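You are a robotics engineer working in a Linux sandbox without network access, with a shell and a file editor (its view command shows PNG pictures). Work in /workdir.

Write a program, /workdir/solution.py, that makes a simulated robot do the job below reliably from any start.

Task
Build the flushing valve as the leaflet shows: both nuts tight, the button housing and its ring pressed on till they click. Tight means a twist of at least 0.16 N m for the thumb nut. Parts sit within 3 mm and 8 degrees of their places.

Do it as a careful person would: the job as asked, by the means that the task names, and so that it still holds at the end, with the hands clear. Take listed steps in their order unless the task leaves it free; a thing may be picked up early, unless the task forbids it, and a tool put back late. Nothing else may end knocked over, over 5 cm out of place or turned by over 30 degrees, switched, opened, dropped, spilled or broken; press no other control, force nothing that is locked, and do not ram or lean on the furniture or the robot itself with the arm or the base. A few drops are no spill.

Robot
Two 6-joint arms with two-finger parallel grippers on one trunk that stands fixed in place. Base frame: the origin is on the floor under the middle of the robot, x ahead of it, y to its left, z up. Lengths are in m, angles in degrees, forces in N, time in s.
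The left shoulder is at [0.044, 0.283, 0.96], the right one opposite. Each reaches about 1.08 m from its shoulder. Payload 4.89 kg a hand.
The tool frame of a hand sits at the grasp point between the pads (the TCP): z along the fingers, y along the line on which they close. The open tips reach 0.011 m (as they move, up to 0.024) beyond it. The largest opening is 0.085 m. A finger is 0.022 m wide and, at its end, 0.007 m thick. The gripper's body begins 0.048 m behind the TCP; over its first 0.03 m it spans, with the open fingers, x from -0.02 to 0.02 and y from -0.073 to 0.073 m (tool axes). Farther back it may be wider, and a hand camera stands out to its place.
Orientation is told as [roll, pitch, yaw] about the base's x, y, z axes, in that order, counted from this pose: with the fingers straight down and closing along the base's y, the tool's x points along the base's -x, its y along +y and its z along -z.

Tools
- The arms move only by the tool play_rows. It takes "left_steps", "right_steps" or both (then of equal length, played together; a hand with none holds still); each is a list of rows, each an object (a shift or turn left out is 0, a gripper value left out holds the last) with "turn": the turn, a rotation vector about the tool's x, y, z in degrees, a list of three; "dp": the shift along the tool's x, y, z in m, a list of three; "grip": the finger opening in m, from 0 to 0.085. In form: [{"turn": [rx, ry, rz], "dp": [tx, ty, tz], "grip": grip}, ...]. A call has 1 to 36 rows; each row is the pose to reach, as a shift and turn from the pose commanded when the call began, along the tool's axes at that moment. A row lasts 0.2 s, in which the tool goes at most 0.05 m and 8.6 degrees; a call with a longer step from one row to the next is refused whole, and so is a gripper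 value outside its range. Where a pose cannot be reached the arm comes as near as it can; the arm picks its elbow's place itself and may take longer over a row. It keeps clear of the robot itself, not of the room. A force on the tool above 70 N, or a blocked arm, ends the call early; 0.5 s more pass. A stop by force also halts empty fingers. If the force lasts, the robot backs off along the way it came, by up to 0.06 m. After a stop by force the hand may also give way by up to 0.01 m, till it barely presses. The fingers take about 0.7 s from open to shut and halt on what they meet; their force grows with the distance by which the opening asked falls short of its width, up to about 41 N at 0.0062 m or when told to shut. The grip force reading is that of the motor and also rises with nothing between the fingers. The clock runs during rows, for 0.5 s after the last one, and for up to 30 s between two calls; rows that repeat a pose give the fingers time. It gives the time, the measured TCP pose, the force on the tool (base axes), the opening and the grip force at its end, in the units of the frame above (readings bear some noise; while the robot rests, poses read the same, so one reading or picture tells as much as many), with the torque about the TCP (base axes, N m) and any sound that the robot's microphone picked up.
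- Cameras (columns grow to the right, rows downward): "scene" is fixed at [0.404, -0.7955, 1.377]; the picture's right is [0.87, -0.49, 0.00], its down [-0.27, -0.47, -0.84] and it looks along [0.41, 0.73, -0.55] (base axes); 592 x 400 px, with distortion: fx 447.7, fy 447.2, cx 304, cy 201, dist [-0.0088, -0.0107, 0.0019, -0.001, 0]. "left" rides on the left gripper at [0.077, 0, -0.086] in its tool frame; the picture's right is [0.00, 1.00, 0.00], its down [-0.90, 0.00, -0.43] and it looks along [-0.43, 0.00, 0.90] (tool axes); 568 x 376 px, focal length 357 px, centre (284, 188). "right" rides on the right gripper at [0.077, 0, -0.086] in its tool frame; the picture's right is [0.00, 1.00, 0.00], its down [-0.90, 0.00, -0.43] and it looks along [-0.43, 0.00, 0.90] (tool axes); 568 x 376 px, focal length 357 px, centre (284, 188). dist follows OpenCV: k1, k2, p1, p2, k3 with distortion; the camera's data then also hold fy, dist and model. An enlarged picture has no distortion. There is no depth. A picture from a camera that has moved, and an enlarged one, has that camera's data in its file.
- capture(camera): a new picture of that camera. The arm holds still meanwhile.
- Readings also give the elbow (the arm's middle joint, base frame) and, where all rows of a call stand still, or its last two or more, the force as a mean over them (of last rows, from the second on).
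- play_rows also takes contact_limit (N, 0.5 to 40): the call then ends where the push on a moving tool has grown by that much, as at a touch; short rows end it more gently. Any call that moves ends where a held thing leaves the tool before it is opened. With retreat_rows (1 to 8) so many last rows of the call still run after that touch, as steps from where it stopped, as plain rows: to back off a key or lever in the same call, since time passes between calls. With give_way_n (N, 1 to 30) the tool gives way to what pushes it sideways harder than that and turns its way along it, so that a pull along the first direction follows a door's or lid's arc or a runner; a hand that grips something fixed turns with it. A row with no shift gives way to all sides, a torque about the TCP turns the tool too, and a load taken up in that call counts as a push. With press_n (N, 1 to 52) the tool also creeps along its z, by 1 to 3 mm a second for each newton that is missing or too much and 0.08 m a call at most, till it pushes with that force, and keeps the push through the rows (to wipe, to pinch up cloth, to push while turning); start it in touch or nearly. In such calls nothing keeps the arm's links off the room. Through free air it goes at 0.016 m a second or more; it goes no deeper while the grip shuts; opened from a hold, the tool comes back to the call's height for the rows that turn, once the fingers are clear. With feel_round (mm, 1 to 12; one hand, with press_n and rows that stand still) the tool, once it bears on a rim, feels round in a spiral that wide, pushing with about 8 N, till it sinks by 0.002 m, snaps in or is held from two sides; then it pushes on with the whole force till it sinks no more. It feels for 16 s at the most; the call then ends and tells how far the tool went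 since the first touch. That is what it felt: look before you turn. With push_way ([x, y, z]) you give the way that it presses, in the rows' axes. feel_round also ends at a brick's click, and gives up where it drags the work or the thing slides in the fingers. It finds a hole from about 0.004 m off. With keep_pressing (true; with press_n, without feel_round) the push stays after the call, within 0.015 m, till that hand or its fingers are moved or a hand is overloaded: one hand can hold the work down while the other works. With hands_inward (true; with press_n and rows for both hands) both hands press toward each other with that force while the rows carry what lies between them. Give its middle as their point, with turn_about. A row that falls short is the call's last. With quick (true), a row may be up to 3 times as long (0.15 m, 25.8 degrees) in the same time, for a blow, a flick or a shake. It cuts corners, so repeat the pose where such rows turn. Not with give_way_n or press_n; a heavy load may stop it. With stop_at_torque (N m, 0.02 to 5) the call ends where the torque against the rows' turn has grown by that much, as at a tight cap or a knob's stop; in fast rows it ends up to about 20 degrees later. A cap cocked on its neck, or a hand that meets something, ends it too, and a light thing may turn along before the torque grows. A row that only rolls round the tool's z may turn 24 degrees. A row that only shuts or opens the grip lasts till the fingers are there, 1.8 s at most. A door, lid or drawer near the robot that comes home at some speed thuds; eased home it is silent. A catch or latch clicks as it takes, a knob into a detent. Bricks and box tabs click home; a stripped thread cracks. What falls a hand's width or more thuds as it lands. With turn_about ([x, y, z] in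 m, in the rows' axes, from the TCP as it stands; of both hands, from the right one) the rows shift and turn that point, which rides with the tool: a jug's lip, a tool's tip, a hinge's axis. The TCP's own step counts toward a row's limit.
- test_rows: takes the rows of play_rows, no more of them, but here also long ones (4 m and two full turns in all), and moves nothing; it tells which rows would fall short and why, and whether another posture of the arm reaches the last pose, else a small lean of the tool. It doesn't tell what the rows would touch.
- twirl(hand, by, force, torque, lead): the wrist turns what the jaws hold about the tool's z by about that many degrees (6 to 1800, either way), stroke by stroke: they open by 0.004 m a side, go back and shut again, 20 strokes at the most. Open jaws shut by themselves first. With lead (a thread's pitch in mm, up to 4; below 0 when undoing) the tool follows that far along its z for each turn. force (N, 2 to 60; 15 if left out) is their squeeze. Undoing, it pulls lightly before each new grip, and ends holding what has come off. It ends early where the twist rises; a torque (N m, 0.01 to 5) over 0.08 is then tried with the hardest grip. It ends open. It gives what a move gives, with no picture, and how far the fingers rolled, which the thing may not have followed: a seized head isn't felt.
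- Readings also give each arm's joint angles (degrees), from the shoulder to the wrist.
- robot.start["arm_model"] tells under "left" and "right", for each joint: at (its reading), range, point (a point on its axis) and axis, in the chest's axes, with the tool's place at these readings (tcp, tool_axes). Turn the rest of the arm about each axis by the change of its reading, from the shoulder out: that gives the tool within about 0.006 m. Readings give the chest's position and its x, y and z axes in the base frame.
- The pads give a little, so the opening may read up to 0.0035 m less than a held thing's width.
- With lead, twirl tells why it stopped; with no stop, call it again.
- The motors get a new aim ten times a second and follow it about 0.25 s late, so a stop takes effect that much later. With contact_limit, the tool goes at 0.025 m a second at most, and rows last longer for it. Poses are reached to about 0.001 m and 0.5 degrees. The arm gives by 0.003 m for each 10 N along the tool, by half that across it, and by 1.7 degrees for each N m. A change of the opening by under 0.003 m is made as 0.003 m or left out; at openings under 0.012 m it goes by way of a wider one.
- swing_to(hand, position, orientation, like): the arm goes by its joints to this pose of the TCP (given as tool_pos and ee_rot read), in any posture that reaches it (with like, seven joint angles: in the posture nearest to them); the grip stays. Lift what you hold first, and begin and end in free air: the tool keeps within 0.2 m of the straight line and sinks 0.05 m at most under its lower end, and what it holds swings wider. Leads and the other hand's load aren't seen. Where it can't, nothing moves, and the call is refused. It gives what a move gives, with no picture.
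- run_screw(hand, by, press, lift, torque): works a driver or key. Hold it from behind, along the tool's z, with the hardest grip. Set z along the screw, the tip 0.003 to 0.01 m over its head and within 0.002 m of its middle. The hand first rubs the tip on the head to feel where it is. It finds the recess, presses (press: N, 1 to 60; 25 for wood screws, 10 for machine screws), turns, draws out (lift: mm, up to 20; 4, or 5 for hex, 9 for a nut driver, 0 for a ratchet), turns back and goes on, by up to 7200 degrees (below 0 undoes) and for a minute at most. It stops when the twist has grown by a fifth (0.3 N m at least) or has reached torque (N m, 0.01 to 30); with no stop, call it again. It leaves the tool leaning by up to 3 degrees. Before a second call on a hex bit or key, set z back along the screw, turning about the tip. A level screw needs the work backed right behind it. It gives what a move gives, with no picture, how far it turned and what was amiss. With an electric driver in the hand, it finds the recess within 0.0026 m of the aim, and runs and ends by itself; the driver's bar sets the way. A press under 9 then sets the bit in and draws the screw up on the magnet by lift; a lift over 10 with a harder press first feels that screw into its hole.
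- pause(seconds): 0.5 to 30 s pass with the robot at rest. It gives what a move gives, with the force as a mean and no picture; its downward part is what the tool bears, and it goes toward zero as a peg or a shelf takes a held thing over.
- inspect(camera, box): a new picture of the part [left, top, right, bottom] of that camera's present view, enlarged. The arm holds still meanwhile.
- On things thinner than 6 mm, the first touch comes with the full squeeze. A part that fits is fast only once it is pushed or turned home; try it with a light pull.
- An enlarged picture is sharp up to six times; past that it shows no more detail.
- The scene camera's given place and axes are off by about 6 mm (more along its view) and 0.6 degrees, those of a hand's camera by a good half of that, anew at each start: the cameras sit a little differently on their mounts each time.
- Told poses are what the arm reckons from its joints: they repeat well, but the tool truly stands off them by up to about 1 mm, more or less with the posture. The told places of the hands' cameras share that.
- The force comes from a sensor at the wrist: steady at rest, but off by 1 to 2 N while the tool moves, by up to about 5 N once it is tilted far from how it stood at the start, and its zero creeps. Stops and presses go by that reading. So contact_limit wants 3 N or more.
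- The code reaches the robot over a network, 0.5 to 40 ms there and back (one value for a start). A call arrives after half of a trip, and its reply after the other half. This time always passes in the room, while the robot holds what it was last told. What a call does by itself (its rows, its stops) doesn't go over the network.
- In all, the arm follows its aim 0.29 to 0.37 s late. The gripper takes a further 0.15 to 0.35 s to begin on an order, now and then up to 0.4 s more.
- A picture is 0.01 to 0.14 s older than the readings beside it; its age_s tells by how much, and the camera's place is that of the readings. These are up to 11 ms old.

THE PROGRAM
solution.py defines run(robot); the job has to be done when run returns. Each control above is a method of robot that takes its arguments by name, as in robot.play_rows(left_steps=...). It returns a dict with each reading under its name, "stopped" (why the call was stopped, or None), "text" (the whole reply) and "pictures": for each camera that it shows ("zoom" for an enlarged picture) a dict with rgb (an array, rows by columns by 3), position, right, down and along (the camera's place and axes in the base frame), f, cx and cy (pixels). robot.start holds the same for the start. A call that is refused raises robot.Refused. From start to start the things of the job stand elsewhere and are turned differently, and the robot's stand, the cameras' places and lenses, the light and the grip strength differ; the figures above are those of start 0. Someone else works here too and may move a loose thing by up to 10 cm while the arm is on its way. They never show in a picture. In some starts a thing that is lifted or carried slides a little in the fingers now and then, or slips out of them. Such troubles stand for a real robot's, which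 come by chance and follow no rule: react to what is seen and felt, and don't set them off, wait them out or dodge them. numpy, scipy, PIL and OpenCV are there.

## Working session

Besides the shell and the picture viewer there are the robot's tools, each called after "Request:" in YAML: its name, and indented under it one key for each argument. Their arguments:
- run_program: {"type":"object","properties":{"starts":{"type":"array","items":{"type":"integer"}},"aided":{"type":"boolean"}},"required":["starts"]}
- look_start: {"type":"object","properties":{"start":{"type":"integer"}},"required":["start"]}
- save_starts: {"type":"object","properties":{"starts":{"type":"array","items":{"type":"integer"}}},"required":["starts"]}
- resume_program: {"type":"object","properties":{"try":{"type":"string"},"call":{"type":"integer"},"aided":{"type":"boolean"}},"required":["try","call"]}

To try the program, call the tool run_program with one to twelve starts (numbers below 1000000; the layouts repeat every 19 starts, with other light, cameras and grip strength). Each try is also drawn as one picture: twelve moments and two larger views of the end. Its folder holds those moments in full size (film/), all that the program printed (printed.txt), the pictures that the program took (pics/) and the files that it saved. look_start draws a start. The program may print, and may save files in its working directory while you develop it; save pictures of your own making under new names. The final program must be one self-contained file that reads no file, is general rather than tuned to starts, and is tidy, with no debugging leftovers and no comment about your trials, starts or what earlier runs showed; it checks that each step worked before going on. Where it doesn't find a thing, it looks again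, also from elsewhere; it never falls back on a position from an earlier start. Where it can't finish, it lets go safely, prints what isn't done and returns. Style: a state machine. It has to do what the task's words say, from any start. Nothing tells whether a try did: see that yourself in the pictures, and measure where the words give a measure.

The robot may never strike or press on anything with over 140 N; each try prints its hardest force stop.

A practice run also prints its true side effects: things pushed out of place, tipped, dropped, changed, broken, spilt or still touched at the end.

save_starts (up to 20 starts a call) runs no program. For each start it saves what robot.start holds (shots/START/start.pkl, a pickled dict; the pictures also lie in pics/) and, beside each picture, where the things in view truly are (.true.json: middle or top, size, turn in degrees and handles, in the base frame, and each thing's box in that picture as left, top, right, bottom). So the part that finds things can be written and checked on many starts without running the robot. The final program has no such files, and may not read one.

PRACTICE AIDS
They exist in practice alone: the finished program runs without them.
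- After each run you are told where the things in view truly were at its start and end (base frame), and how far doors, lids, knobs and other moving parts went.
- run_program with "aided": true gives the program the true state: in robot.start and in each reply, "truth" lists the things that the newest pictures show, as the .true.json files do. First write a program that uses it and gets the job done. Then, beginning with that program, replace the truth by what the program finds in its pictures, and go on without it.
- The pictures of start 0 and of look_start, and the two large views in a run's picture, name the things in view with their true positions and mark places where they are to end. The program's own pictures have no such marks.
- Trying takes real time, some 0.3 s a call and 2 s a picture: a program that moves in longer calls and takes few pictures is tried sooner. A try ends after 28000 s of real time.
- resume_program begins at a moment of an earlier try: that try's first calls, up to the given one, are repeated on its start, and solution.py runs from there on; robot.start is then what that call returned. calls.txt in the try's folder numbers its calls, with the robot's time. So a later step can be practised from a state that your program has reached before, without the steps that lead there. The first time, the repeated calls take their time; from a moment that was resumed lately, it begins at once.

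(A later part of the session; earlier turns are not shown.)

```bash
cd /workdir && cat src/e_arm.py src/f_survey.py
```

```text
# ---------------------------------------------------------------- the arms

class Setback(Exception):
    """A step did not work; the state machine looks again and tries anew."""


class Link:
    """The robot, its newest readings, and whether a click has been heard."""

    def __init__(self, robot):
        self.robot, self.readings, self.clicked = robot, dict(robot.start), False

    def call(self, control, **arguments):
        try:
            reply = getattr(self.robot, control)(**arguments)
        except self.robot.Refused as refusal:
            raise Setback(f"{control} was refused: {refusal}") from refusal
        self.readings.update(reply)
        self.clicked |= any(sound in str(reply.get("heard")) for sound in ("snap", "click"))
        return reply


@dataclass
class Posture:
    """What an arm has to do to reach a tool pose."""
    stretch: float
    heading: float
    roll: float
    bones: list


class Arm:
    UPPER_ARM, FOREARM, WRIST_OFFSET, WRIST, HAND = 0.425, 0.392, 0.134, 0.100, 0.242
    MAX_STRETCH, MAX_ROLL = 0.808, 168
    ROW_SHIFT, ROW_TURN, ROWS = 0.042, 7.5, 20

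    def __init__(self, link, side):
        self.link, self.side = link, side
        self.sign = 1 if side == "left" else -1
        self.shoulder = np.add(link.readings["chest position"], link.readings["arm_model"][side]["point"][0])
        self.wide = link.readings["pictures"][side]
        self.mount = CAMERA_MOUNT
        self.table_z = TABLE_Z
        self.calibrated_from = np.inf
        self.rest = pose(self.shoulder + [0.38, 0.08 * self.sign, 0.12], DOWN)

    def _read(self, name):
        return np.array(self.link.readings[f"{self.side}_{name}"], float)

    @property
    def tool(self):
        return pose(self._read("tool_pos"), Rotation.from_euler("xyz", self._read("ee_rot"), degrees=True).as_matrix() @ DOWN)

    @property
    def gap(self):
        return float(self._read("finger_gap"))

    @property
    def force(self):
        return self._read("contact_force")

    @property
    def squeezes(self):
        return self._read("grasp_force") > 2

    def distance_to(self, point):
        return norm((point - self.shoulder)[:2])

    def posture(self, tool):
        wrist = tool[:3, 3] - self.HAND * tool[:3, 2]
        offset = np.degrees(np.arcsin(min(1, self.WRIST_OFFSET / self.distance_to(wrist))))
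        arm_heading = heading(wrist - self.shoulder) + self.sign * offset
        ahead, inward = direction(arm_heading), direction(arm_heading - 90 * self.sign)
        link = unit(np.cross(tool[:3, 2], np.cross(EZ, ahead)))
        knuckle = wrist - self.WRIST * link
        forearm_end = knuckle - self.WRIST_OFFSET * inward
        stretch = norm(forearm_end - self.shoulder)
        along = (forearm_end - self.shoulder) / stretch
        out = min(self.UPPER_ARM, (stretch ** 2 + self.UPPER_ARM ** 2 - self.FOREARM ** 2) / (2 * stretch))
        elbow = self.shoulder + along * out + np.cross(along, np.cross(EZ, ahead)) * np.sqrt(self.UPPER_ARM ** 2 - out ** 2)
        roll = np.degrees(np.arctan2(np.cross(link, tool[:3, 0]) @ tool[:3, 2], -link @ tool[:3, 0]))
        bones = [(tool[:3, 3] - 0.19 * tool[:3, 2], wrist), (wrist, knuckle), (knuckle, forearm_end), (forearm_end, elbow)]
        return Posture(stretch, arm_heading, roll, bones)

    def reaches(self, tool, spare=0.0):
        posture = self.posture(tool)
        return (0.25 < posture.stretch < self.MAX_STRETCH - spare and abs(posture.roll) < self.MAX_ROLL
                and abs(tool[:3, 2] @ direction(posture.heading + 90)) < 0.88)

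    def drawn_in(self, tool):
        """The pose, drawn toward the shoulder as far as it takes to reach it."""
        inward = -direction(heading(tool[:3, 3] - self.shoulder))
        while self.posture(tool).stretch > self.MAX_STRETCH - 0.004 and self.distance_to(tool[:3, 3]) > 0.4:
            tool = shifted(tool, 0.005 * inward)
        return tool

    def column(self, tool, rise):
        """Poses from this one upward, drawn in where the arm would not reach them."""
        return [self.drawn_in(shifted(tool, z * EZ)) for z in np.linspace(0, rise, 2 + int(rise / 0.04))]

    def clearance(self, tool, gap, obstacles):
        """The least distance from the hand and the forearm to the obstacles and the table, up to 0.03 m."""
        boxes = np.vstack([finger_boxes(gap), PALM_BOXES])
        corners, bones = box_corners(boxes), self.posture(tool).bones
        near = apply(inverse(tool), obstacles)
        near = near[np.all((near > corners.min(0) - 0.03) & (near < corners.max(0) + 0.03), axis=1)]
        tall = obstacles[obstacles[:, 2] > np.min(bones, axis=(0, 1))[2] - 0.09]
        return min(0.03, box_distance(near, boxes),
                   apply(tool, box_corners(PALM_BOXES))[:, 2].min() - self.table_z,
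                   np.min(bones, axis=(0, 1))[2] - 0.06 - self.table_z,
                   *(segment_distance(tall, a, b) - 0.06 for a, b in bones))

    def line(self, start, end, shift=ROW_SHIFT, twist=ROW_TURN):
        """Poses along the straight way from start to end; the wrist rolls the way round that it can."""
        (yaw, lean), (end_yaw, end_lean) = yaw_and_lean(start[:3, :3]), yaw_and_lean(end[:3, :3])
        before, after = self.posture(start), self.posture(end)
        about = after.heading - before.heading + after.roll - before.roll
        spin = about + wrapped(end_yaw - yaw - about)
        way = end[:3, 3] - start[:3, 3]
        count = int(max(norm(way) / shift, (abs(spin) + norm(end_lean - lean)) / twist)) + 1
        return [pose(start[:3, 3] + way * share, tool_axes(yaw + spin * share, lean + (end_lean - lean) * share))
                for share in np.arange(1, count + 1) / count]

    def play(self, rows, **options):
        return self.link.call("play_rows", **{f"{self.side}_steps": rows}, **options)

    def move(self, *goals, shift=ROW_SHIFT, gap=None, **options):
        """Goes straight from goal to goal; tells whether it got to the last without being stopped."""
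        steps = [step for start, end in zip((self.tool, *goals), goals) for step in self.line(start, end, shift)]
        for first in range(0, len(steps), self.ROWS):
            back = inverse(self.tool)
            rows = [{"dp": (back @ step)[:3, 3].tolist(), "turn": turn_vector((back @ step)[:3, :3]).tolist()}
                    for step in steps[first:first + self.ROWS]]
            if gap is not None:
                rows = [dict(row, grip=float(gap)) for row in rows]
            if self.play(rows, **options)["stopped"]:
                return False
        return True

    def go(self, *goals, **options):
        """A move that nothing should stop."""
        if not self.move(*goals, **options):
            raise Setback(f"the {self.side} arm was stopped: {self.link.readings['stopped']}")
        if norm((self.tool - goals[-1])[:3, 3]) > 0.01:
            raise Setback(f"the {self.side} arm fell short")

    def pause(self, seconds=0.5):
        self.link.call("pause", seconds=seconds)

    def settle_at(self, goal, tolerance=0.25 * MM):
        """Goes to a goal close by and takes out what the arm falls short."""
        for _ in range(3):
            arrived = self.move(goal, shift=0.02)
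            if not arrived or norm((self.tool - goal)[:3, 3]) < tolerance:
                break
        return arrived

    def grip(self, gap):
        self.play([{"grip": float(np.clip(gap, 0, OPEN))}])

    def push(self, force, **options):
        """Pushes along the fingers, and eases off again."""
        self.play([{}] * 12, press_n=force, **options)
        self.play([{}] * 12, press_n=3)

    def _shot(self, picture, held):
        tool = self.tool
        blockers = [Body(finger_shape(self.gap), tool)] + list(held)
        return Shot(picture, tool @ self.mount, blockers)

    def capture(self):
        return self._shot(self.link.call("capture", camera=self.side)["pictures"][self.side], ())

    def zoom(self, points, border, held=()):
        """An enlarged picture of the part of the view that shows the points and a border (m) round them."""
        wide = self.wide
        size = np.array(wide["rgb"].shape[1::-1])
        own = apply(inverse(self.tool @ self.mount), points)
        depth = np.maximum(own[:, 2:], 0.02)
        pixels = wide["f"] * own[:, :2] / depth + [wide["cx"], wide["cy"]]
        low = np.clip((pixels - wide["f"] * border / depth).min(0), 0, size)
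        high = np.clip((pixels + wide["f"] * border / depth).max(0), 0, size)
        half = size / 2 * np.clip(((high - low) / size).max(), 0.17, 1)
        middle = np.clip((low + high) / 2, half, size - half)
        box = [int(round(edge)) for edge in (*(middle - half), *(middle + half))]
        return self._shot(self.link.call("inspect", camera=self.side, box=box)["pictures"]["zoom"], held)


# ---------------------------------------------------------------- finding things on the table

class Colour(IntEnum):
    UNSEEN, WOOD, PLAIN, RED, GREEN, BLUE, YELLOW = range(7)


COLOURS = {"base": Colour.PLAIN, "seal": Colour.RED, "pipe": Colour.PLAIN, "large float": Colour.BLUE,
           "small float": Colour.GREEN, "bridge": Colour.PLAIN, "nut": Colour.YELLOW, "housing": Colour.PLAIN,
           "small button": Colour.GREEN, "large button": Colour.BLUE, "ring": Colour.PLAIN}
# The turn after which a part looks the same again; the others are round.
PERIODS = {"base": 180, "bridge": 180, "small button": 360, "large button": 360}
MIDDLES = {kind: (points.min(0) + points.max(0)) / 2 for kind, points in SURFACES.items()}
# The tilts about its own y at which a part that has fallen may lie.
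TIPPED = {"seal": (180,), "pipe": (93,), "large float": (90,), "small float": (90,), "bridge": (),
          "nut": (90, 180), "housing": (85, 180), "small button": (90, -90, 180), "large button": (90, -90, 180),
          "ring": (90, 180)}
FARTHEST_X = 1.16


def resting(kind, spot, axes):
    """The pose of a part that rests on the table with these axes and its middle over the spot."""
    return pose(spot - axes @ MIDDLES[kind] * [1, 1, 0] - (SHAPES[kind].outline @ axes[2]).min() * EZ, axes)


class Part(Body):
    def __init__(self, kind, where, shape=None):
        super().__init__(shape or SHAPES[kind], where)
        self.kind = kind

    @property
    def place(self):
        return self.pose[:3, 3]

    @property
    def middle(self):
        return apply(self.pose, MIDDLES[self.kind])

    @property
    def top(self):
        return self.outline[:, 2].max()

    @property
    def foot(self):
        return self.outline[:, 2].min()

    @property
    def surface(self):
        return apply(self.pose, SURFACES[self.kind])

    @property
    def lies(self):
        return 30 < tilt(self.pose) < 150

    def is_same_as(self, other):
        return self.kind == other.kind and norm(self.middle - other.middle) < 0.022

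    def turns(self, step, within=180):
        """The turns about the vertical, in steps of so many degrees, that make it look different."""
        within = min(within, 180 if self.lies else PERIODS.get(self.kind, 0) / 2)
        return step * np.arange(-(within // step), within // step + 1)

    def find(self, shot, window, turns, others):
        """The best fit within the window (m) and these turns of where the part is thought to be."""
        guesses = [turned_about(self.pose, self.middle, turn(EZ, angle)) for angle in turns]
        standing = (5, 5, 3, 0.4, 0.4, 5 if self.kind in PERIODS else 0.1)
        spread = standing if tilt(self.pose) < 0.1 else ANY_WAY
        fit = match(shot, self.shape, guesses, window, spread, others)
        if 0.3 < fit.support < 0.8:
            fit = max(fit, match(shot, self.shape, [fit.pose], 0.004, spread, others), key=Match.merit)
        return fit

    def take_pose(self, fit, table_z):
        """Takes the pose of the fit, made to rest on the table if it nearly does."""
        self.pose = fit.pose
        if self.foot < table_z + 4.5 * MM:
            self.pose = shifted(self.pose, fit.sight * (table_z - self.foot) / fit.sight[2])
            if tilt(self.pose) < 2.5:
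                self.pose = fit.standing_at(table_z)
        if self.lies and self.kind not in PERIODS:
            self.pose = pose(self.place, turn(EZ, heading(self.pose[:3, 2])) @ turn(EY, tilt(self.pose)))


def footprint(*outlines):
    """The convex outline, seen from above, round all these points."""
    return cv2.convexHull(np.vstack(outlines)[:, :2].astype(np.float32))


def distance_from(area, points):
    return min(-cv2.pointPolygonTest(area, (float(x), float(y)), True) for x, y in footprint(points)[:, 0])


def evenly(points, count):
    return points[np.linspace(0, len(points) - 1, min(count, len(points))).astype(int)]


class View:
    """A wide picture of the table with its pixels sorted by colour, as against the colour of the wood."""

    def __init__(self, shot, known):
        self.shot = shot
        red, green, blue = cv2.split(cv2.GaussianBlur(shot.rgb.astype(np.float32), (0, 0), 1.0) + 8)
        redness, yellowness = np.log(red / green), np.log(green / blue)
        woody = (redness > 0.03) & (yellowness > 0.2) & (green > 60)
        woody |= not woody.any()
        redness, yellowness, light = (a - np.median(a[woody]) for a in (redness, yellowness, np.log(green)))
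        self.colours = np.select(
            [redness > 0.45, (redness < -0.55) & (yellowness < -0.5), redness < np.where(yellowness > 0.3, -0.2, -0.55),
             yellowness > 0.3, (yellowness < -0.15) | (light < -1)],
            [Colour.RED, Colour.BLUE, Colour.GREEN, Colour.YELLOW, Colour.PLAIN], Colour.WOOD).astype(np.uint8)
        for body in shot.blockers:
            self.blot_out(body, Colour)
        for part in known:
            self.blot_out(part)

    def blot_out(self, body, colours=None):
        """Marks what the body covers as unseen; what has another colour than a part may be a thing lying on it."""
        covered = np.zeros_like(self.colours)
        for solid in body.shape.solids:
            pixels = self.shot.project(apply(body.pose, solid.outline))
            hull = cv2.convexHull(np.rint(np.clip(pixels, -9999, 9999)).astype(np.int32))
            cv2.polylines(cv2.fillConvexPoly(covered, hull, 1), [hull], True, 1, 7)
        colours = colours or (Colour.WOOD, Colour.PLAIN, COLOURS[body.kind])
        self.colours[(covered > 0) & np.isin(self.colours, list(colours))] = Colour.UNSEEN

    def at(self, image, points):
        """The image's values where the points show, and 0 for those outside the picture."""
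        pixels = np.rint(self.shot.project(points)).astype(int)
        inside = self.shot.shows(pixels)
        return image[pixels[..., 1] * inside, pixels[..., 0] * inside] * inside

    def shows_colour_of(self, part):
        """Whether the part's own colour shows at its place, and no other bright colour outweighs it."""
        shares = np.bincount(self.at(self.colours, part.surface), minlength=len(Colour)) / len(part.surface)
        return shares[COLOURS[part.kind]] >= max(0.1, *shares[Colour.RED:])

    def patches(self):
        """Masks of the patches that are not wood, a little widened and with their holes filled."""
        labels, count = ndimage.label(ndimage.binary_dilation(self.colours > Colour.WOOD, np.ones((5, 5))))
        return [ndimage.binary_fill_holes(labels == label) for label in range(1, count + 1) if (labels == label).sum() > 150]

    def likeness(self, patch, points, places):
        """How well a thing with these surface points suits the patch at each place: all on it, with wood all round."""
        rim = footprint(points)[:, 0]
        rim = evenly(np.vstack([np.linspace(a, b, 1 + int(norm(b - a) / MM)) for a, b in zip(rim, np.roll(rim, 1, 0))]), 24)
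        outward = unit(rim - rim.mean(0))
        far_side = (places - self.shot.eye)[:, :2] @ outward.T > 0
        rim = places[:, None] + np.pad(rim + 0.011 * outward, ((0, 0), (0, 1)))
        rim[..., 2] += far_side * min(points[:, 2].max(), 0.035)
        on = np.where(patch, 1, 0.7 * (self.colours == Colour.UNSEEN))
        round_it = np.where(patch, 0, np.where(self.colours == Colour.WOOD, 1, 0.8))
        return self.at(on, places[:, None] + evenly(points, 60)).mean(1) ** 2 * self.at(round_it, rim).mean(1)

    def suspects(self, patch, kinds, fallen, spots):
        """The parts that the patch may show, each at the spot that suits it best; the fallen kinds may be tipped."""
        pixels, spots = np.bincount(self.colours[patch], minlength=len(Colour)), spots[self.at(patch, spots)]
        kinds = [kind for kind in kinds if pixels[COLOURS[kind]] > (0.25 * patch.sum() if COLOURS[kind] == Colour.PLAIN else 30)]
        for kind in kinds if len(spots) else ():
            for angle in (0, *TIPPED[kind]) if kind in fallen else (0,):
                part, trials = Part(kind, pose(axes=turn(EY, angle))), []
                for yaw in part.turns(15):
                    where = resting(kind, np.zeros(3), turn(EZ, yaw) @ turn(EY, angle))
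                    marks = self.likeness(patch, apply(where, SURFACES[kind]), spots)
                    trials.append((marks.max(), shifted(where, spots[marks.argmax()])))
                mark, part.pose = max(trials, key=lambda trial: trial[0])
                if mark > 0.55:
                    yield part


class Table:
    """A map of where the views show bare wood, and of the large things, like the leaflet, that stand on it."""
    CELL = 0.005
    GRID = np.stack(np.meshgrid(np.arange(0.45, 1.30, CELL), np.arange(-0.85, 0.85, CELL), TABLE_Z, indexing="ij"), -1)[:, :, 0]

    def __init__(self, views, parts):
        for view, part in product(views, parts):
            view.blot_out(part)
        seen = np.array([view.at(view.colours, self.GRID) for view in views])
        wood = ndimage.binary_opening((seen == Colour.WOOD).sum(0) > (seen > Colour.WOOD).sum(0), iterations=2)
        top = np.zeros(wood.shape, np.uint8)
        cv2.fillConvexPoly(top, cv2.convexHull(np.argwhere(wood)[:, ::-1].astype(np.int32)), 1)
        other = ndimage.binary_opening((seen > Colour.WOOD).any(0) & ~wood & (top > 0), iterations=2)
        self.room = ndimage.distance_transform_edt((top > 0) & ~other) * self.CELL
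        large = ndimage.binary_opening(other, np.ones((13, 13)))
        self.open_top = (top > 0) & ~large
        sides = self.GRID[large & ~ndimage.binary_erosion(large)][::2]
        self.obstacles = np.vstack([sides + z * EZ for z in np.arange(0.01, 0.3, 0.02)])

    def spots(self, near, within, margin):
        """Spots with this much of the table round them, the nearest first."""
        spots = self.GRID[::3, ::3][self.room[::3, ::3] > margin]
        distances = norm((spots - near)[:, :2])
        return list(spots[np.argsort(distances)][:(distances < within).sum()])
```

```bash
cd /workdir && cat src/g_plan.py
```

```text
# ---------------------------------------------------------------- the leaflet's steps, and ways to hold the parts

ANY_YAW = tuple(range(0, 360, 15))


@dataclass(eq=False)
class Grip:
    """The hand's yaws against the part and, in mm: the width between the pads, the height of the finger tips
    over the part's foot, the pads' middle along the part's x, how much wider the fingers come down,
    by how much a soft part is squeezed at most, and how much farther the hand reaches along its fingers.
    All this is told in the given frame on the part."""
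    yaws: tuple
    width: float
    tips: float
    x: float = 0
    spare: float = 18
    gives: float = 0
    deeper: float = 0
    frame: np.ndarray = field(default_factory=pose)

    @property
    def opening(self):
        return (self.width + self.spare) * MM

    def in_hand(self, yaw, lean):
        """The part's pose in the tool's frame. The hand leans about the line on which it closes,
        by over 90 degrees if it comes from the part's foot; the pads then grip with their leading corner."""
        axes, sine = tool_axes(yaw) @ turn(EY, lean), np.sin(np.radians(lean))
        corner = -7.7 * np.sin(np.radians(2 * lean))
        over_tips = corner * sine + 11 * abs(sine) * (1 if abs(lean) <= 90 else -1)
        on_finger = np.array([corner * MM, 0, finger_tip(self.width * MM) - self.deeper * MM])
        return inverse(self.frame @ pose(np.array([self.x, 0, self.tips + over_tips]) * MM - axes @ on_finger, axes))


# A part is fitted with its first grip; the others only serve to move it on the table.
GRIPS = {
    "seal": [Grip(ANY_YAW, 26, 5.5, gives=8)],
    "pipe": [Grip(ANY_YAW, 30, 83)],
    "large float": [Grip(ANY_YAW, 54, 18)],
    "small float": [Grip(ANY_YAW, 46, 4)],
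    "bridge": [Grip((0, 180), 48, 1.5), Grip((90, 270), 46.7, 1.5, 34.6, 8), Grip((90, 270), 46.7, 1.5, -34.6, 8)],
    "nut": [Grip(ANY_YAW, 24.5, 8.5)],
    "housing": [Grip(ANY_YAW, 49, 12)],
    "small button": [Grip((90, 270), 15.4, 12, 12.2), Grip((0, 180), 39, 6, 6)],
    "large button": [Grip((0, 180), 39.8, 12, -7), Grip((90, 270), 23.4, 6, -8.2)],
    "ring": [Grip(ANY_YAW, 56, 1.5)],
}
# For parts that have fallen over: the width, the stretch (z) along which it can be gripped, and the x of that.
PINCHES = {"seal": (56, 0, 3, 0), "pipe": (30, 60, 75, 0), "large float": (54, 10, 24, 0), "small float": (46, 5, 15, 0),
           "nut": (24.5, 6, 14, 0), "housing": (49, 22, 32, 0), "ring": (56, 2, 10, 0),
           "small button": (38.5, 4, 20, 5), "large button": (39.8, 4, 20, 0)}
# The seal can't stand on its edge; it falls upright by itself when it is let go at this tilt.
SELF_RIGHTING = {"seal": 72}


def by_the_ends(kind, length, under):
    """The grip across both ends of a part that lies with this x (mm) at the bottom."""
    up = np.sign(MIDDLES[kind][0] - under * MM)
    return Grip((0, 180), length, 2, frame=pose(np.array([under, 0, length / 2]) * MM, np.transpose([up * EY, EZ, up * EX])))


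END_GRIPS = {kind: by_the_ends(kind, length, under) for kind, length, under in (
    ("large float", 34, 17), ("small float", 20, 13), ("nut", 17, 11), ("housing", 36, 15), ("ring", 15, 18),
    ("small button", 24.4, 4.5), ("large button", 24.4, 3.5))}


def is_on_its_face(kind, where):
    """Whether a button lies on its flat face; it then has to be rolled onto its back before it can be stood up."""
    return kind.endswith("button") and 60 < tilt(where) < 120 and tilt(where @ END_GRIPS[kind].frame) < 150


def pinch(kind, lean):
    width, low, high, x = PINCHES[kind]
    return Grip((0, 180) if kind in PERIODS else ANY_YAW, width, low if abs(lean) <= 90 else high, x,
                gives=GRIPS[kind][0].gives, deeper=5)


@dataclass(frozen=True)
class Step:
    """A part, what it is aimed at and, in mm in the base's frame: the height at which its foot meets that,
    the height and the x of its seat, how near to the seat it has to get in the fingers, how far over the seat
    it is let go, by how much it keeps aside (x) down to which height, and, if it has to click,
    the gap and the height at which the finger tips press it."""
    kind: str
    guide: str
    entry: float
    z: float
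    x: float = 0
    near: float = 4
    drop: float = 0
    aside: tuple = None
    press: tuple = None

    @property
    def seat(self):
        return pose(np.array([self.x, 0, self.z]) * MM)


STEPS = [
    Step("seal", "pin", 82, 30, near=12),
    Step("pipe", "pin", 82, 44, near=12),
    Step("large float", "pipe", 157, 56, near=60, drop=20),
    Step("small float", "pipe", 157, 90, near=45),
    Step("bridge", "base", 159, 135),
    Step("nut", "stud", 159, 145, x=45, near=11),
    Step("nut", "stud", 159, 145, x=-45, near=11),
    Step("housing", "pipe", 157, 145, near=10, press=(0, 171)),
    Step("small button", "housing", 181, 171, x=0.4, aside=(-3.5, 173.5)),
    Step("large button", "housing", 195, 171, aside=(-1.5, 186)),
    Step("ring", "housing", 195, 171, near=9, press=(45, 186)),
]
TWIRL_STROKE = (0, 30, 60, 90)
FINISHED_VALVE = np.vstack([SURFACES["base"]] + [apply(step.seat, SURFACES[step.kind]) for step in STEPS])


@dataclass
class Hold:
    """An arm's hold on a part: its pose in the tool's frame, and by how much the camera misjudges its place there."""
    arm: Arm
    part: Part
    grip: Grip
    in_hand: np.ndarray
    misjudged: np.ndarray = 0

    def tool_for(self, where):
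        """The tool's pose that puts the part at this pose."""
        return where @ inverse(self.in_hand)

    def depth(self, where):
        """How far the fingers reach down below the top of the part at this pose."""
        return Part(self.part.kind, where).top - lowest_finger(self.tool_for(where), self.grip.width * MM)

    def keep_off_table(self, where):
        """Takes the grip higher if the fingers would touch the table with the part at this pose."""
        tool = self.tool_for(where)
        short = Part(self.part.kind, where).foot + MM - lowest_finger(tool, self.grip.width * MM)
        self.in_hand = inverse(shifted(tool, max(0, short) * EZ)) @ where
        return self

    def is_handy(self, where):
        """Whether the pads stand level and the hand over the table with the part at this pose."""
        _, across, along = self.tool_for(where)[2, :3]
        return abs(across) < 0.35 and along < -0.25


def backed_off(tool):
    return shifted(tool, -0.09 * tool[:3, 2])


def first(options):
    return next(filter(None, options), None)


def for_a_while(seconds, options):
    """Yields the options till trying them has taken this long."""
    deadline = time.process_time() + seconds
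    return takewhile(lambda _: time.process_time() < deadline, options)


# ---------------------------------------------------------------- what stands on the table, and plans made from it

class Bench:
    BUILD_RADIUS, PICK_RADIUS = 0.834, 0.90
    LEANS = (0, 15, 30, 45, 60)
    SWING_LENGTH = 0.135

    def __init__(self, arms):
        self.arms = arms
        self.table = None
        self.base, self.loose, self.fitted = None, [], []

    @property
    def valve(self):
        return [self.base] + self.fitted if self.base else []

    @property
    def valve_top(self):
        return max(part.top for part in self.valve)

    def parts(self, but=()):
        return [part for part in self.valve + self.loose if part not in but]

    def surfaces(self, but=()):
        return np.vstack([np.zeros((0, 3))] + [part.surface for part in self.parts(but)])

    def obstacles(self, but=()):
        return np.vstack([self.surfaces(but), self.table.obstacles]) if self.table else self.surfaces(but)

    def missing(self, found):
        """The kinds of part that are still needed but not among these."""
        needed = Counter(["base"] + [step.kind for step in STEPS[len(self.fitted):]])
        return needed - Counter(part.kind for part in found if part not in self.fitted)

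    def where_to_search(self):
        return Table.GRID[self.table.open_top if self.table else Table.GRID[..., 0] < FARTHEST_X]

    def move_valve(self, base_pose):
        change = base_pose @ inverse(self.base.pose)
        for part in self.valve:
            part.pose = level(change @ part.pose)

    def set_base(self, found):
        """Puts the valve where the base was found, the same way round as before; gives its parts."""
        self.base = self.base or found
        flipped = found.pose[:3, 0] @ self.base.pose[:3, 0] < 0
        self.move_valve(found.pose @ pose(axes=turn(EZ, 180 * flipped)))
        return self.valve

    def nominal(self, step):
        """Where the step's guide stands if it is dead in line with the base."""
        return self.base.pose @ pose(step.x * MM * EX * (step.guide == "stud"))

    def guide(self, step):
        """The body at which the part of this step is aimed."""
        if step.guide in RODS:
            return Body(RODS[step.guide], self.nominal(step))
        return next(part for part in self.valve if part.kind == step.guide)

    def sits(self, part, step, over=2.5):
        """Whether the part stands in line with this step's seat, and at most so many mm over it."""
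        off = inverse(self.base.pose @ step.seat) @ part.pose
        return (norm(off[:2, 3]) < 2.5 * MM and -4 * MM < off[2, 3] < over * MM and tilt(off) < 6
                and abs(wrapped(heading(off[:3, 0]), PERIODS.get(part.kind, 1))) < 6)

    def builders(self, spot, spare=0.0):
        """The arms that can build the valve at this spot."""
        return [arm for arm in self.arms if arm.distance_to(spot) <= self.BUILD_RADIUS - spare]

    def room_to_come_down(self, hold, where, obstacles):
        """How much room the open hand has on its way down to the part at this pose; below zero if out of reach."""
        arm, tool = hold.arm, hold.tool_for(where)
        if not (hold.is_handy(where) and arm.reaches(tool, 0.002)
                and arm.reaches(shifted(tool, (hold.depth(where) + 5 * MM) * EZ), 0.002)):
            return -1.0
        return min(arm.clearance(step, hold.grip.opening, obstacles) for step in arm.column(tool, 0.2))

    def holds(self, part, where, arms, grip, lean, obstacles):
        """Yields the holds by which the part can be taken up at this pose, the easiest first."""
        def strain(hold):
            posture = hold.arm.posture(hold.tool_for(where))
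            return abs(posture.roll) + 1000 * posture.stretch

        holds = [Hold(arm, part, grip, grip.in_hand(yaw, lean)) for arm in arms for yaw in grip.yaws]
        tight = []
        for hold in sorted((hold.keep_off_table(where) for hold in holds if hold.is_handy(where)), key=strain):
            room = self.room_to_come_down(hold, where, obstacles)
            if room > 18 * MM:
                yield hold
            elif room > 4 * MM:
                tight.append((room, hold))
        yield from (hold for _, hold in sorted(tight, key=lambda entry: -entry[0]))

    def hold_to_fit(self, part, where, base_spot, step=None):
        """An upright hold by which an arm that builds can take the part and carry it to this step's seat;
        without a step, one that it can use however far the valve has grown."""
        if tilt(where) > 30:
            return None
        obstacles = self.obstacles(but=[part])
        if step is None:
            valve = apply(shifted(self.base.pose, base_spot - self.base.place), FINISHED_VALVE)
            obstacles = np.vstack([self.obstacles(but=[part, *self.valve]), valve])
        holds = self.holds(part, where, self.builders(base_spot), GRIPS[part.kind][0], 0, obstacles)
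        return next((hold for hold in for_a_while(2, holds) if step is None or self.way_in(hold, step)), None)

    def standing_holds(self, part):
        """Yields holds on a standing part that lean as little as may be, each with the axes to set it down with."""
        for leans, grip in product((self.LEANS[:-1], self.LEANS[-1:]), GRIPS[part.kind]):
            for lean in leans:
                for hold in islice(self.holds(part, part.pose, self.arms, grip, lean, self.obstacles(but=[part])), 4):
                    yield hold, np.eye(3)

    def tipping_holds(self, part, where, angle, end_grip=None):
        """Yields holds on a fallen part, each with axes to set it down with that give the grip's frame this tilt."""
        obstacles, frame = self.obstacles(but=[part]), end_grip.frame if end_grip else pose()
        for off, sign in product((10, -10, 0, 20, -20, 5, -5, 35, -35, 50, -50, 65, -65), (1, -1)):
            lean = sign * ((angle + tilt(where @ frame)) / 2 + off)
            for hold in islice(self.holds(part, where, self.arms, end_grip or pinch(part.kind, lean), lean, obstacles), 3):
                axes = frame[:3, :3].T @ turn(hold.in_hand[1, :3], -sign * angle)
                there = resting(part.kind, self.base.place, axes)
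                tool = hold.keep_off_table(there).tool_for(there)
                if (hold.is_handy(there) and apply(tool, box_corners(PALM_BOXES))[:, 2].min() > TABLE_Z + 6 * MM
                        and (end_grip or not is_on_its_face(part.kind, there))):
                    yield hold, axes

    def righting_holds(self, part, where):
        """Yields holds that stand a fallen part up, or get it a good way there."""
        if is_on_its_face(part.kind, where):
            return self.tipping_holds(part, where, min(180, 110 + tilt(where @ END_GRIPS[part.kind].frame)), END_GRIPS[part.kind])
        return self.tipping_holds(part, where, 0 if tilt(where) < 120 else SELF_RIGHTING.get(part.kind, 90))

    def hold_to_shift(self, part, base_spot, step=None):
        """A hold and a pose to which it can shift the part, if there are any. A fallen part is righted on the way,
        or else first brought to where that can be done."""
        ways = [self.standing_holds(part)] * int(tilt(part.pose) <= 30)
        if tilt(part.pose) > 10 and part.kind in PINCHES:
            ways += [self.righting_holds(part, part.pose), self.tipping_holds(part, part.pose, 90 * round(tilt(part.pose) / 90))]
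        if part.lies and (grip := END_GRIPS.get(part.kind)):
            ways += [self.tipping_holds(part, part.pose, 180 * round(tilt(part.pose @ grip.frame) / 180), grip)]
        for hold, axes in chain.from_iterable(for_a_while(10, way) for way in ways):
            where = self.free_place(hold, axes, base_spot, step)
            if where is not None:
                return hold, where
        return None

    def neighbours(self, part):
        near = [other for other in self.loose if other is not part and distance_from(footprint(part.outline), other.outline) < 0.08]
        return sorted(near, key=lambda other: norm(other.place - part.place))

    def way_in(self, hold, step):
        """The part's pose at its seat that leaves the hand most room, and a tool pose from which to aim at it."""
        arm, obstacles, ways = hold.arm, self.obstacles(but=[hold.part]), []
        radius = norm(hold.part.shape.outline[:, :2]).max()
        asides = [(0.02, 0.075, 0), (0.02, -0.075, 0)] if step.kind == "bridge" else [(radius + 0.012, 0, 0)]
        for yaw in range(0, 360, PERIODS.get(step.kind, 15)):
            seat = self.base.pose @ step.seat @ pose(axes=turn(EZ, yaw))
            seated = shifted(hold.tool_for(seat), step.drop * MM * EZ)
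            over = shifted(hold.tool_for(seat), (self.valve_top + 0.018 - seat[2, 3]) * EZ)
            lookouts = [shifted(over, -(over[:3, :3] @ aside) * [1, 1, 0]) for aside in asides]
            lookout = arm.drawn_in(max(lookouts, key=arm.reaches))
            if all(arm.reaches(tool) for tool in (lookout, over, seated)):
                room = min(arm.clearance(turned_about(seated, seat[:3, 3], turn(EZ, angle)), (hold.grip.width + 8) * MM, obstacles)
                           for angle in (TWIRL_STROKE if step.kind == "nut" else (0,)))
                ways.append((min(room, 0.008) - 1e-5 * abs(arm.posture(seated).roll), room, seat, lookout))
        ways = [way for way in ways if way[1] > 0.5 * MM]
        return max(ways, key=lambda way: way[0])[2:] if ways else None

    def base_way(self, spot):
        """The area that the base sweeps on its way to the spot."""
        return footprint(self.base.outline, self.base.outline + spot - self.base.place)

    def in_the_way(self, spot):
        """The loose parts that the base would come near on its way to the spot."""
        way, now = self.base_way(spot), footprint(self.base.outline)
        return [part for part in self.loose
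                if distance_from(way, part.outline) < min(0.02, distance_from(now, part.outline) - 3 * MM)]

    def base_spot(self, away_from=None):
        """The spot within reach, or well away from a given part, where building the valve takes the fewest extra moves."""
        def cost(spot):
            builders, blocking = self.builders(spot, 0.012), self.in_the_way(spot)
            far = [part for part in self.loose if part not in blocking
                   and all(arm.distance_to(part.place) > self.PICK_RADIUS for arm in builders)]
            way = norm(spot - self.base.place)
            return len(blocking) + len(far) + (way > 0) + 5 * way

        spots = [spot for spot in self.table.spots(self.base.place, 0.25, margin=0.09) if self.builders(spot, 0.012)]
        spots += [self.base.place] * bool(self.builders(self.base.place, 0.004))
        if away_from:
            spots = [spot for spot in spots if norm((spot - away_from.middle)[:2]) > 0.18 and away_from not in self.in_the_way(spot)]
        if not spots:
            raise Setback("the table has no spot for the base within reach")
        return min(spots, key=cost)

    def free_place(self, hold, axes, base_spot, step=None):
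        """A pose near by, with these axes but for the yaw, at which the held part is out of the way
        and handy for an arm that builds; if may be, one to which it need not be lifted over anything tall."""
        part, builders = hold.part, self.builders(base_spot)
        radius = norm((apply(resting(part.kind, np.zeros(3), axes), part.shape.outline))[:, :2]).max()
        areas = [(footprint(other.outline), 0.03) for other in self.loose if other is not part]
        areas += [(self.base_way(base_spot), 0.03), (footprint(self.base.outline + base_spot - self.base.place), 0.05)]
        areas += [(footprint(part.middle[None] + np.eye(3) * MM), 0.03 - radius)]
        margin = radius + (0.03 if tilt(part.pose) < 30 else 0.09)
        obstacles = self.obstacles(but=[part])
        spots = (spot for spot in self.table.spots(part.middle, 0.6, margin)
                 if any(arm.distance_to(spot) < self.PICK_RADIUS - 0.02 for arm in builders)
                 and hold.arm.distance_to(spot) < max(self.PICK_RADIUS, hold.arm.distance_to(part.middle))
                 and all(distance_from(area, spot[None]) > radius + berth for area, berth in areas))
        unturned = heading(hold.tool_for(part.pose)[:3, 1]) - heading(axes @ hold.in_hand[1, :3])
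        tall, flat = obstacles[obstacles[:, 2] > TABLE_Z + 0.06], [1, 1, 0]
        spots = sorted(islice(spots, 0, 300, 7),
                       key=lambda spot: segment_distance(tall * flat, part.middle * flat, spot * flat) < radius + 0.03)
        for spot, yaw in for_a_while(5, product(spots, (0, 30, -30, 60, -60, 90, -90, 135, -135, 180))):
            where = resting(part.kind, spot, turn(EZ, unturned + yaw) @ axes)
            if self.room_to_come_down(hold, where, obstacles) > 0.008 and self.is_handy(part, where, base_spot, step):
                return where
        return None

    def is_handy(self, part, where, base_spot, step):
        """Whether a hand can go on with the part once it is let go at this pose."""
        if tilt(where) > 75:
            return bool(first(self.righting_holds(part, where)))
        return bool(self.hold_to_fit(part, level(where, TABLE_Z), base_spot, step))

    def drawn(self, hold, shift):
        """The base's pose once its held post has been drawn by this shift; it swings round behind the post."""
        post = apply(self.base.pose, hold.grip.x * MM * EX)
        before = np.radians(wrapped(heading(post - self.base.place) - heading(shift)))
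        after = 2 * np.arctan(np.tan(before / 2) * np.exp(-norm(shift) / self.SWING_LENGTH))
        return shifted(turned_about(self.base.pose, post, turn(EZ, np.degrees(after - before))), shift)

    def post_shift(self, hold, spot):
        """How far to draw the held post to get the base to the spot."""
        shift = np.zeros(3)
        for _ in range(4):
            shift = shift + (spot - self.drawn(hold, shift)[:3, 3]) * [1, 1, 0]
        return shift

    def base_hold(self, spot):
        """The roomiest hold on a post by which the base can be drawn to the spot, if there is one."""
        own, others = self.obstacles(but=self.loose), self.obstacles(but=self.valve)
        marked = []
        for arm, x, yaw, lean in product(self.arms, (45, -45), ANY_YAW, (30, 45, 60)):
            grip = Grip((yaw,), 14, 55, x, 16, deeper=5)
            hold = Hold(arm, self.base, grip, grip.in_hand(yaw, lean))
            start = hold.tool_for(self.base.pose)
            end, before = shifted(start, self.post_shift(hold, spot)), backed_off(start)
            if all(arm.reaches(tool, 0.005) for tool in (before, start, end)):
                but_post = own[(norm((own - apply(self.base.pose, x * MM * EX))[:, :2]) > 8 * MM) | (own[:, 2] > start[2, 3] + 0.02)]
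                room = min([arm.clearance(tool, grip.opening, but_post) for tool in arm.line(before, start, 0.03)]
                           + [arm.clearance(tool, grip.opening, own) for tool in arm.column(before, 0.2)]
                           + [arm.clearance(tool, grip.opening, others)
                              for tool in [*arm.column(before, 0.2), start, *arm.line(start, end), *arm.column(backed_off(end), 0.2)]])
                if room > 4 * MM:
                    leading = unit(spot - self.base.place) @ self.base.pose[:3, 0] * np.sign(x)
                    marked.append((min(room, 0.012) + 0.005 * leading - 1e-4 * lean - 0.02 * arm.posture(start).stretch, hold))
        return max(marked, key=lambda entry: entry[0])[1] if marked else None
```

```bash
cd /workdir && sed -n 1,300p src/h_job.py
```

```text
# ---------------------------------------------------------------- the state machine

class State(Enum):
    PLAN = auto()
    SURVEY = auto()
    CALIBRATE = auto()
    DRAW_BASE = auto()
    PICK = auto()
    SET_DOWN = auto()
    AIM = auto()
    INSERT = auto()
    TIGHTEN = auto()
    PRESS = auto()
    CHECK = auto()
    RECOVER = auto()
    FINISH = auto()


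class Job:
    # The effort that one step of the leaflet may take: a plan counts 1, a setback 3.
    PATIENCE = 90
    GOOD_SUPPORT, CERTAIN, CERTAIN_FALLEN = 0.5, 0.6, 0.66
    SURVEY_HEIGHT = 1.10
    # Where the left hand looks from (x, y, yaw), in two rounds; the right hand mirrors it.
    SURVEY_ROUNDS = (((0.62, 0.45, 0), (0.80, 0.45, 0), (0.80, 0.14, 0), (0.62, 0.14, 0)),
                     ((0.55, 0.60, 0), (0.85, 0.55, -40), (0.84, 0.30, -50), (0.72, 0.02, 0), (0.55, 0.28, 0)))
    # The hand's roll, the camera's distance and the hand's lean for the views of the base.
    CALIBRATION_VIEWS = ((0, 0.25, 0), (0, 0.30, -15), (-70, 0.33, 0), (-140, 0.25, 0), (-70, 0.27, 25),
                         (0, 0.33, 0), (70, 0.27, 25), (140, 0.32, 0), (70, 0.25, 0))
    NUT_TORQUE, NUT_PITCH, NUT_TIPS = 0.22, 1.25, 11 * MM

    def __init__(self, robot):
        self.link = Link(robot)
        self.arms = [Arm(self.link, side) for side in ("left", "right")]
        self.bench = Bench(self.arms)
        self.effort, self.jams, self.searches = 0, 0, 0
        self.surveyed, self.fallen, self.base_spot = False, set(), None
        self.hold, self.holding, self.nut_is_tight = None, False, False
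        self.set_down_at, self.seat_on_base = None, None

    @property
    def step(self):
        return STEPS[len(self.bench.fitted)]

    @property
    def seat(self):
        return self.bench.base.pose @ self.seat_on_base

    @property
    def fastening(self):
        """The state that is yet to fasten the step's part, if any."""
        if self.step.kind == "nut" and not self.nut_is_tight:
            return State.TIGHTEN
        return State.PRESS if self.step.press and not self.link.clicked else None

    def run(self, state=State.PLAN):
        while state:
            try:
                state = getattr(self, state.name.lower())()
            except Setback as setback:
                print(f"{state.name.lower()}: {setback}")
                self.effort += 3
                hopeless = self.effort > self.PATIENCE + 9
                state = None if state is State.FINISH else State.FINISH if hopeless else State.RECOVER

    # ---- moving

    def carried(self, arm):
        """What the arm has in its fingers, as a list."""
        if not (self.holding and self.hold.arm is arm):
            return []
        self.hold.part.pose = arm.tool @ self.hold.in_hand
        return [self.hold.part]

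    def clear_height(self, arm, tool, gap):
        """The least height, from the tool's own upward, at which the hand and its load pass over all that is near."""
        carried = self.carried(arm)
        load, berth = (apply(self.hold.in_hand, carried[0].shape.outline), 0.02) if carried else (np.zeros((1, 3)), 0.2)
        hanging = np.vstack([load, box_corners(np.vstack([finger_boxes(gap), PALM_BOXES]))])
        parts, obstacles = self.bench.surfaces(but=carried), self.bench.obstacles(but=carried)
        rise = 0
        while True:
            there = arm.drawn_in(shifted(tool, rise * EZ))
            outline = apply(there, load)[:, :2]
            near = norm(parts[:, :2] - outline.mean(0)) < norm(outline - outline.mean(0)).max() + berth
            short = parts[near, 2].max(initial=arm.table_z + 0.025) + 0.016 - apply(there, hanging)[:, 2].min()
            if short < 0.5 * MM and (rise > 0.25 or arm.clearance(there, gap, obstacles) > 0.008):
                return there[2, 3]
            rise += short if short >= 0.5 * MM else 0.02

    def travel(self, arm, goal, gap=None):
        """Rises, crosses over all that stands near the way, comes down to the goal and comes to rest.
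        A load is kept as low as may be, so that it can't fall far."""
        for other in self.arms:
            if other is not arm and goal is not arm.rest and norm((other.tool - other.rest)[:3, 3]) > 0.02:
                self.travel(other, other.rest)
        start, shift = arm.tool, 0.03 if self.carried(arm) else arm.ROW_SHIFT
        if self.carried(arm):
            low = min(start[2, 3], goal[2, 3])
            way = arm.line(*(shifted(end, (low - end[2, 3]) * EZ) for end in (start, goal)), shift)
        else:
            way = arm.line(start, goal, 0.08, 14.5)
        way = [start, *way[:-1], goal]
        heights = ndimage.maximum_filter1d([self.clear_height(arm, tool, min(arm.gap, gap or OPEN)) for tool in way], 3)
        heights = np.minimum(np.maximum.accumulate(heights), np.maximum.accumulate(heights[::-1])[::-1])
        up, down = arm.column(start, heights[0] - start[2, 3])[1:], arm.column(goal, heights[-1] - goal[2, 3])[::-1]
        across = [arm.drawn_in(shifted(tool, (height - tool[2, 3]) * EZ)) for tool, height in zip(way, heights)][1:-1]
        if gap is not None and heights[0] > start[2, 3] + 0.005:
            arm.go(*up)
            up = []
        arm.go(*up, *across, *down, shift=shift, gap=gap)
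        arm.pause()

    def grips(self):
        """Whether the fingers press on something as wide as the part."""
        arm = self.hold.arm
        return arm.squeezes and -5.5 - self.hold.grip.gives < arm.gap / MM - self.hold.grip.width < 1.5

    def check_grip(self):
        if not self.grips():
            self.holding = False
            raise Setback(f"the {self.hold.part.kind} is not in the fingers")

    def let_go(self, spare, height):
        """Opens by this much (mm) and rises till the finger tips are over this height."""
        arm, gap = self.hold.arm, (self.hold.grip.width + spare) * MM
        self.carried(arm)
        arm.grip(gap)
        self.holding = False
        arm.go(*arm.column(arm.tool, max(0.003, height - lowest_finger(arm.tool, gap)))[1:], shift=0.02)

    def over_seat(self):
        """How far the held part is over its seat."""
        return self.carried(self.hold.arm)[0].place[2] - self.seat[2, 3]

    # ---- looking

    def locate(self, arm, part, window, turns=(0,), made_of=(), any_way_up=False):
        """Fits a part in an enlarged picture, within the window (m) round where it is thought to be."""
        carried = self.carried(arm)
        shot, others = arm.zoom(part.outline, window, carried), self.bench.parts(but=[part, *made_of, *carried])
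        fit = part.find(shot, window, turns, others)
        if any_way_up and self.GOOD_SUPPORT <= fit.support < 0.93:
            fit = climb(shot, part.shape, fit, others)
        if fit.support < self.GOOD_SUPPORT:
            raise Setback(f"the {part.kind} is not where it was")
        return fit

    def locate_valve(self, arm, window, within=6):
        parts = self.bench.valve
        valve = Part("base", parts[0].pose, Assembly(parts, [part for part in parts if part.kind in ("base", "bridge")]))
        self.bench.move_valve(self.locate(arm, valve, window, valve.turns(2, within), parts).standing_at(arm.table_z))

    def search_valve(self, found):
        """Finds the valve again and adds it to what is found, and so the step's part if it is on the way to its seat."""
        bench, step, place = self.bench, self.step, self.bench.base.place
        arm = min(self.arms, key=lambda arm: (arm.calibrated_from, arm.distance_to(place)))
        yaw = heading(place - arm.shoulder) + (0, 50, -50)[self.searches % 3]
        self.travel(arm, arm.drawn_in(pose(place + 0.24 * EZ, tool_axes(yaw))), OPEN)
        self.locate_valve(arm, 0.03, within=30)
        found += [part for part in bench.valve if part not in found]
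        shape, seat = SHAPES[step.kind], bench.base.pose @ step.seat
        if step.kind in self.fallen & set(bench.missing(found)) and all(part.foot < seat[2, 3] - 0.01 for part in found
                                                                        if part not in bench.valve):
            guesses = [shifted(seat, z * MM * EZ) for z in np.arange(0, step.entry - step.z + 2, 3)]
            shot = arm.zoom(np.vstack([apply(guess, shape.outline) for guess in guesses]), 0.012)
            fit = climb(shot, shape, match(shot, shape, guesses, 0.012, ANY_WAY, found, tries=10), found)
            part = Part(step.kind, fit.pose)
            if fit.certainty > self.CERTAIN_FALLEN and View(arm.capture(), ()).shows_colour_of(part):
                found.append(part)

    def search_view(self, arm, view, found, fallen):
        """Adds the missing parts that the view shows to what is found."""
        tried = set()
        while patches := [patch for patch in view.patches() if patch.tobytes() not in tried]:
            for patch in patches:
                tried.add(patch.tobytes())
                suspects = list(view.suspects(patch, self.bench.missing(found), fallen, self.bench.where_to_search()))
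                part = suspects and self.identify(arm, suspects, found, fallen)
                if part and view.shows_colour_of(part) and not any(part.is_same_as(other) for other in found):
                    for new in self.bench.set_base(part) if part.kind == "base" else [part]:
                        found.append(new)
                        view.blot_out(new)

    def identify(self, arm, suspects, known, fallen):
        """The suspect, if any, that an enlarged picture confirms by its edges."""
        shot = arm.zoom(np.vstack([part.outline for part in suspects]), 0.02)
        fits = {part: part.find(shot, 0.02, part.turns(5), known) for part in suspects}
        for part in sorted(suspects, key=lambda part: -fits[part].certainty)[:4]:
            if part.kind in fallen:
                fits[part] = climb(shot, part.shape, fits[part], known)
        part = max(suspects, key=lambda part: fits[part].certainty + 0.05 * (abs(wrapped(tilt(fits[part].pose), 180)) < 2.5))
        if fits[part].certainty < (self.CERTAIN if tilt(fits[part].pose) < 2.5 else self.CERTAIN_FALLEN):
            return None
        if part.kind in fallen:
            part.take_pose(fits[part], arm.table_z)
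        else:
            part.pose = fits[part].standing_at(arm.table_z)
        return part

    def measure_in_hand(self):
        """Finds how the part sits in the fingers; it may have slid down or swung between the pads."""
        hold, arm = self.hold, self.hold.arm
        part, tool = self.carried(arm)[0], arm.tool
        shot = arm.zoom(np.vstack([part.outline, part.outline - 0.015 * EZ]), 0.006)
        seen = tool @ shifted(hold.in_hand, hold.misjudged)
        pinched_at = apply(tool, EZ * (finger_tip(arm.gap) - 0.005))

        def best_fit(shape, guesses, tries):
            spread = (2, 0.7, 3, 0.7, 5, 3 if part.kind in PERIODS else 0.1)
            return match(shot, shape, guesses, 0.008, spread, frame=tool[:3, :3], tries=tries)

        shapes = [part.shape.squashed(hold.in_hand[1, :3], min(1, (arm.gap / MM + more) / hold.grip.width))
                  for more in (-0.6, 0, 0.6, 1.2, 1.8)] if hold.grip.gives else [part.shape]
        fit, shape = max(((best_fit(shape, [seen], 1), shape) for shape in shapes), key=lambda pair: pair[0].merit())
        if fit.support < 0.85:
            angles = np.arange(-25, 25, np.degrees(2.5 * MM / norm(part.outline - pinched_at).max()))
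            moved = best_fit(shape, [shifted(turned_about(seen, pinched_at, turn(tool[:3, 1], angle)), -slide * EZ)
                                     for angle in angles for slide in np.arange(0, max(MM, hold.depth(part.pose)), 0.004)], 16)
            fit = moved if moved.merit() > fit.merit() + 0.1 else fit
        if fit.support < self.GOOD_SUPPORT + 0.15:
            raise Setback(f"the {part.kind} is not seen in the fingers")
        # A part does not rise in the fingers: what looks like that is an error of distance.
        rise = max(0, (apply(fit.pose @ inverse(seen), pinched_at) - pinched_at)[2])
        hold.in_hand = shifted(inverse(tool) @ shifted(fit.pose, rise * fit.sight / max(0.5, -fit.sight[2])), -hold.misjudged)

    # ---- the states

    def plan(self):
        """Chooses what to do next: survey, clear the way for the base, draw it near, shift a part, or fit one."""
        bench = self.bench
        self.effort += 1
        if len(bench.fitted) == len(STEPS) or self.effort > self.PATIENCE:
            return State.FINISH
        if not self.surveyed:
            return State.SURVEY
        if self.base_spot is None:
            self.base_spot = bench.base.place if bench.fitted and bench.builders(bench.base.place) else bench.base_spot()
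        base_is_there = norm((self.base_spot - bench.base.place)[:2]) < 0.015 and bench.builders(bench.base.place)
        if base_is_there:
            self.base_spot = bench.base.place
        self.set_down_at, self.jams = None, 0
        return self.plan_for_next_part() if base_is_there else self.plan_for_base()

    def plan_for_base(self):
        bench = self.bench
        if blocking := bench.in_the_way(self.base_spot):
            return self.plan_to_shift(blocking)
        self.hold = bench.base_hold(self.base_spot)
        return self.with_true_camera(State.DRAW_BASE) if self.hold else self.plan_to_shift(bench.neighbours(bench.base))

    def plan_for_next_part(self):
        """Far and awkward parts are brought near first, while the valve is still low."""
        bench, spot, step = self.bench, self.base_spot, self.step
        parts = [part for part in bench.loose if part.kind == step.kind]
        parts = [part for part in parts if bench.sits(part, step, step.near)] or parts
        if self.is_fitted(parts[0]):
            return self.count_as_fitted(parts[0])
        awkward = (part for part in bench.loose
                   if not bench.fitted and part not in parts and not bench.hold_to_fit(part, part.pose, spot))
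        if shift := first(bench.hold_to_shift(part, spot) for part in awkward):
            self.hold, self.set_down_at = shift
            return self.with_true_camera(State.PICK)
        self.hold = first(bench.hold_to_fit(part, part.pose, spot, step) for part in parts)
        return self.with_true_camera(State.PICK) if self.hold else self.plan_to_shift(parts, step)

    def plan_to_shift(self, parts, step=None):
        """Shifts one of these parts, or else what keeps the hands from them: the valve or another part."""
        bench, spot = self.bench, self.base_spot
        shift = first(bench.hold_to_shift(part, spot, step) for part in parts)
        if not shift and step and norm((parts[0].middle - bench.base.place)[:2]) < 0.15:
            with suppress(Setback):
                self.base_spot = bench.base_spot(away_from=parts[0])
                return self.plan_for_base()
        shift = shift or first(bench.hold_to_shift(other, spot) for part in parts for other in bench.neighbours(part))
        if not shift:
            raise Setback("no hand gets at what is needed next")
        self.hold, self.set_down_at = shift
        return self.with_true_camera(State.PICK)

    def with_true_camera(self, state):
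        """That state, unless the hand's camera is yet to be calibrated, or can now be from nearer by."""
        arm = self.hold.arm
        can_do_better = arm.calibrated_from > Bench.BUILD_RADIUS >= arm.distance_to(self.bench.base.place)
        return State.CALIBRATE if arm.calibrated_from == np.inf or can_do_better else state

    def is_fitted(self, part):
        return not self.fastening and self.bench.sits(part, self.step, self.step.near if self.step.press else 2.5)

    def count_as_fitted(self, part):
        part.pose = level(part.pose, self.bench.base.place[2] + self.step.z * MM)
        self.bench.loose.remove(part)
        self.bench.fitted.append(part)
        self.effort, self.hold, self.nut_is_tight, self.link.clicked = 0, None, False, False
        return State.PLAN

    def survey(self):
        """Looks over the table from above till the base and all loose parts are found, each time from other places."""
```

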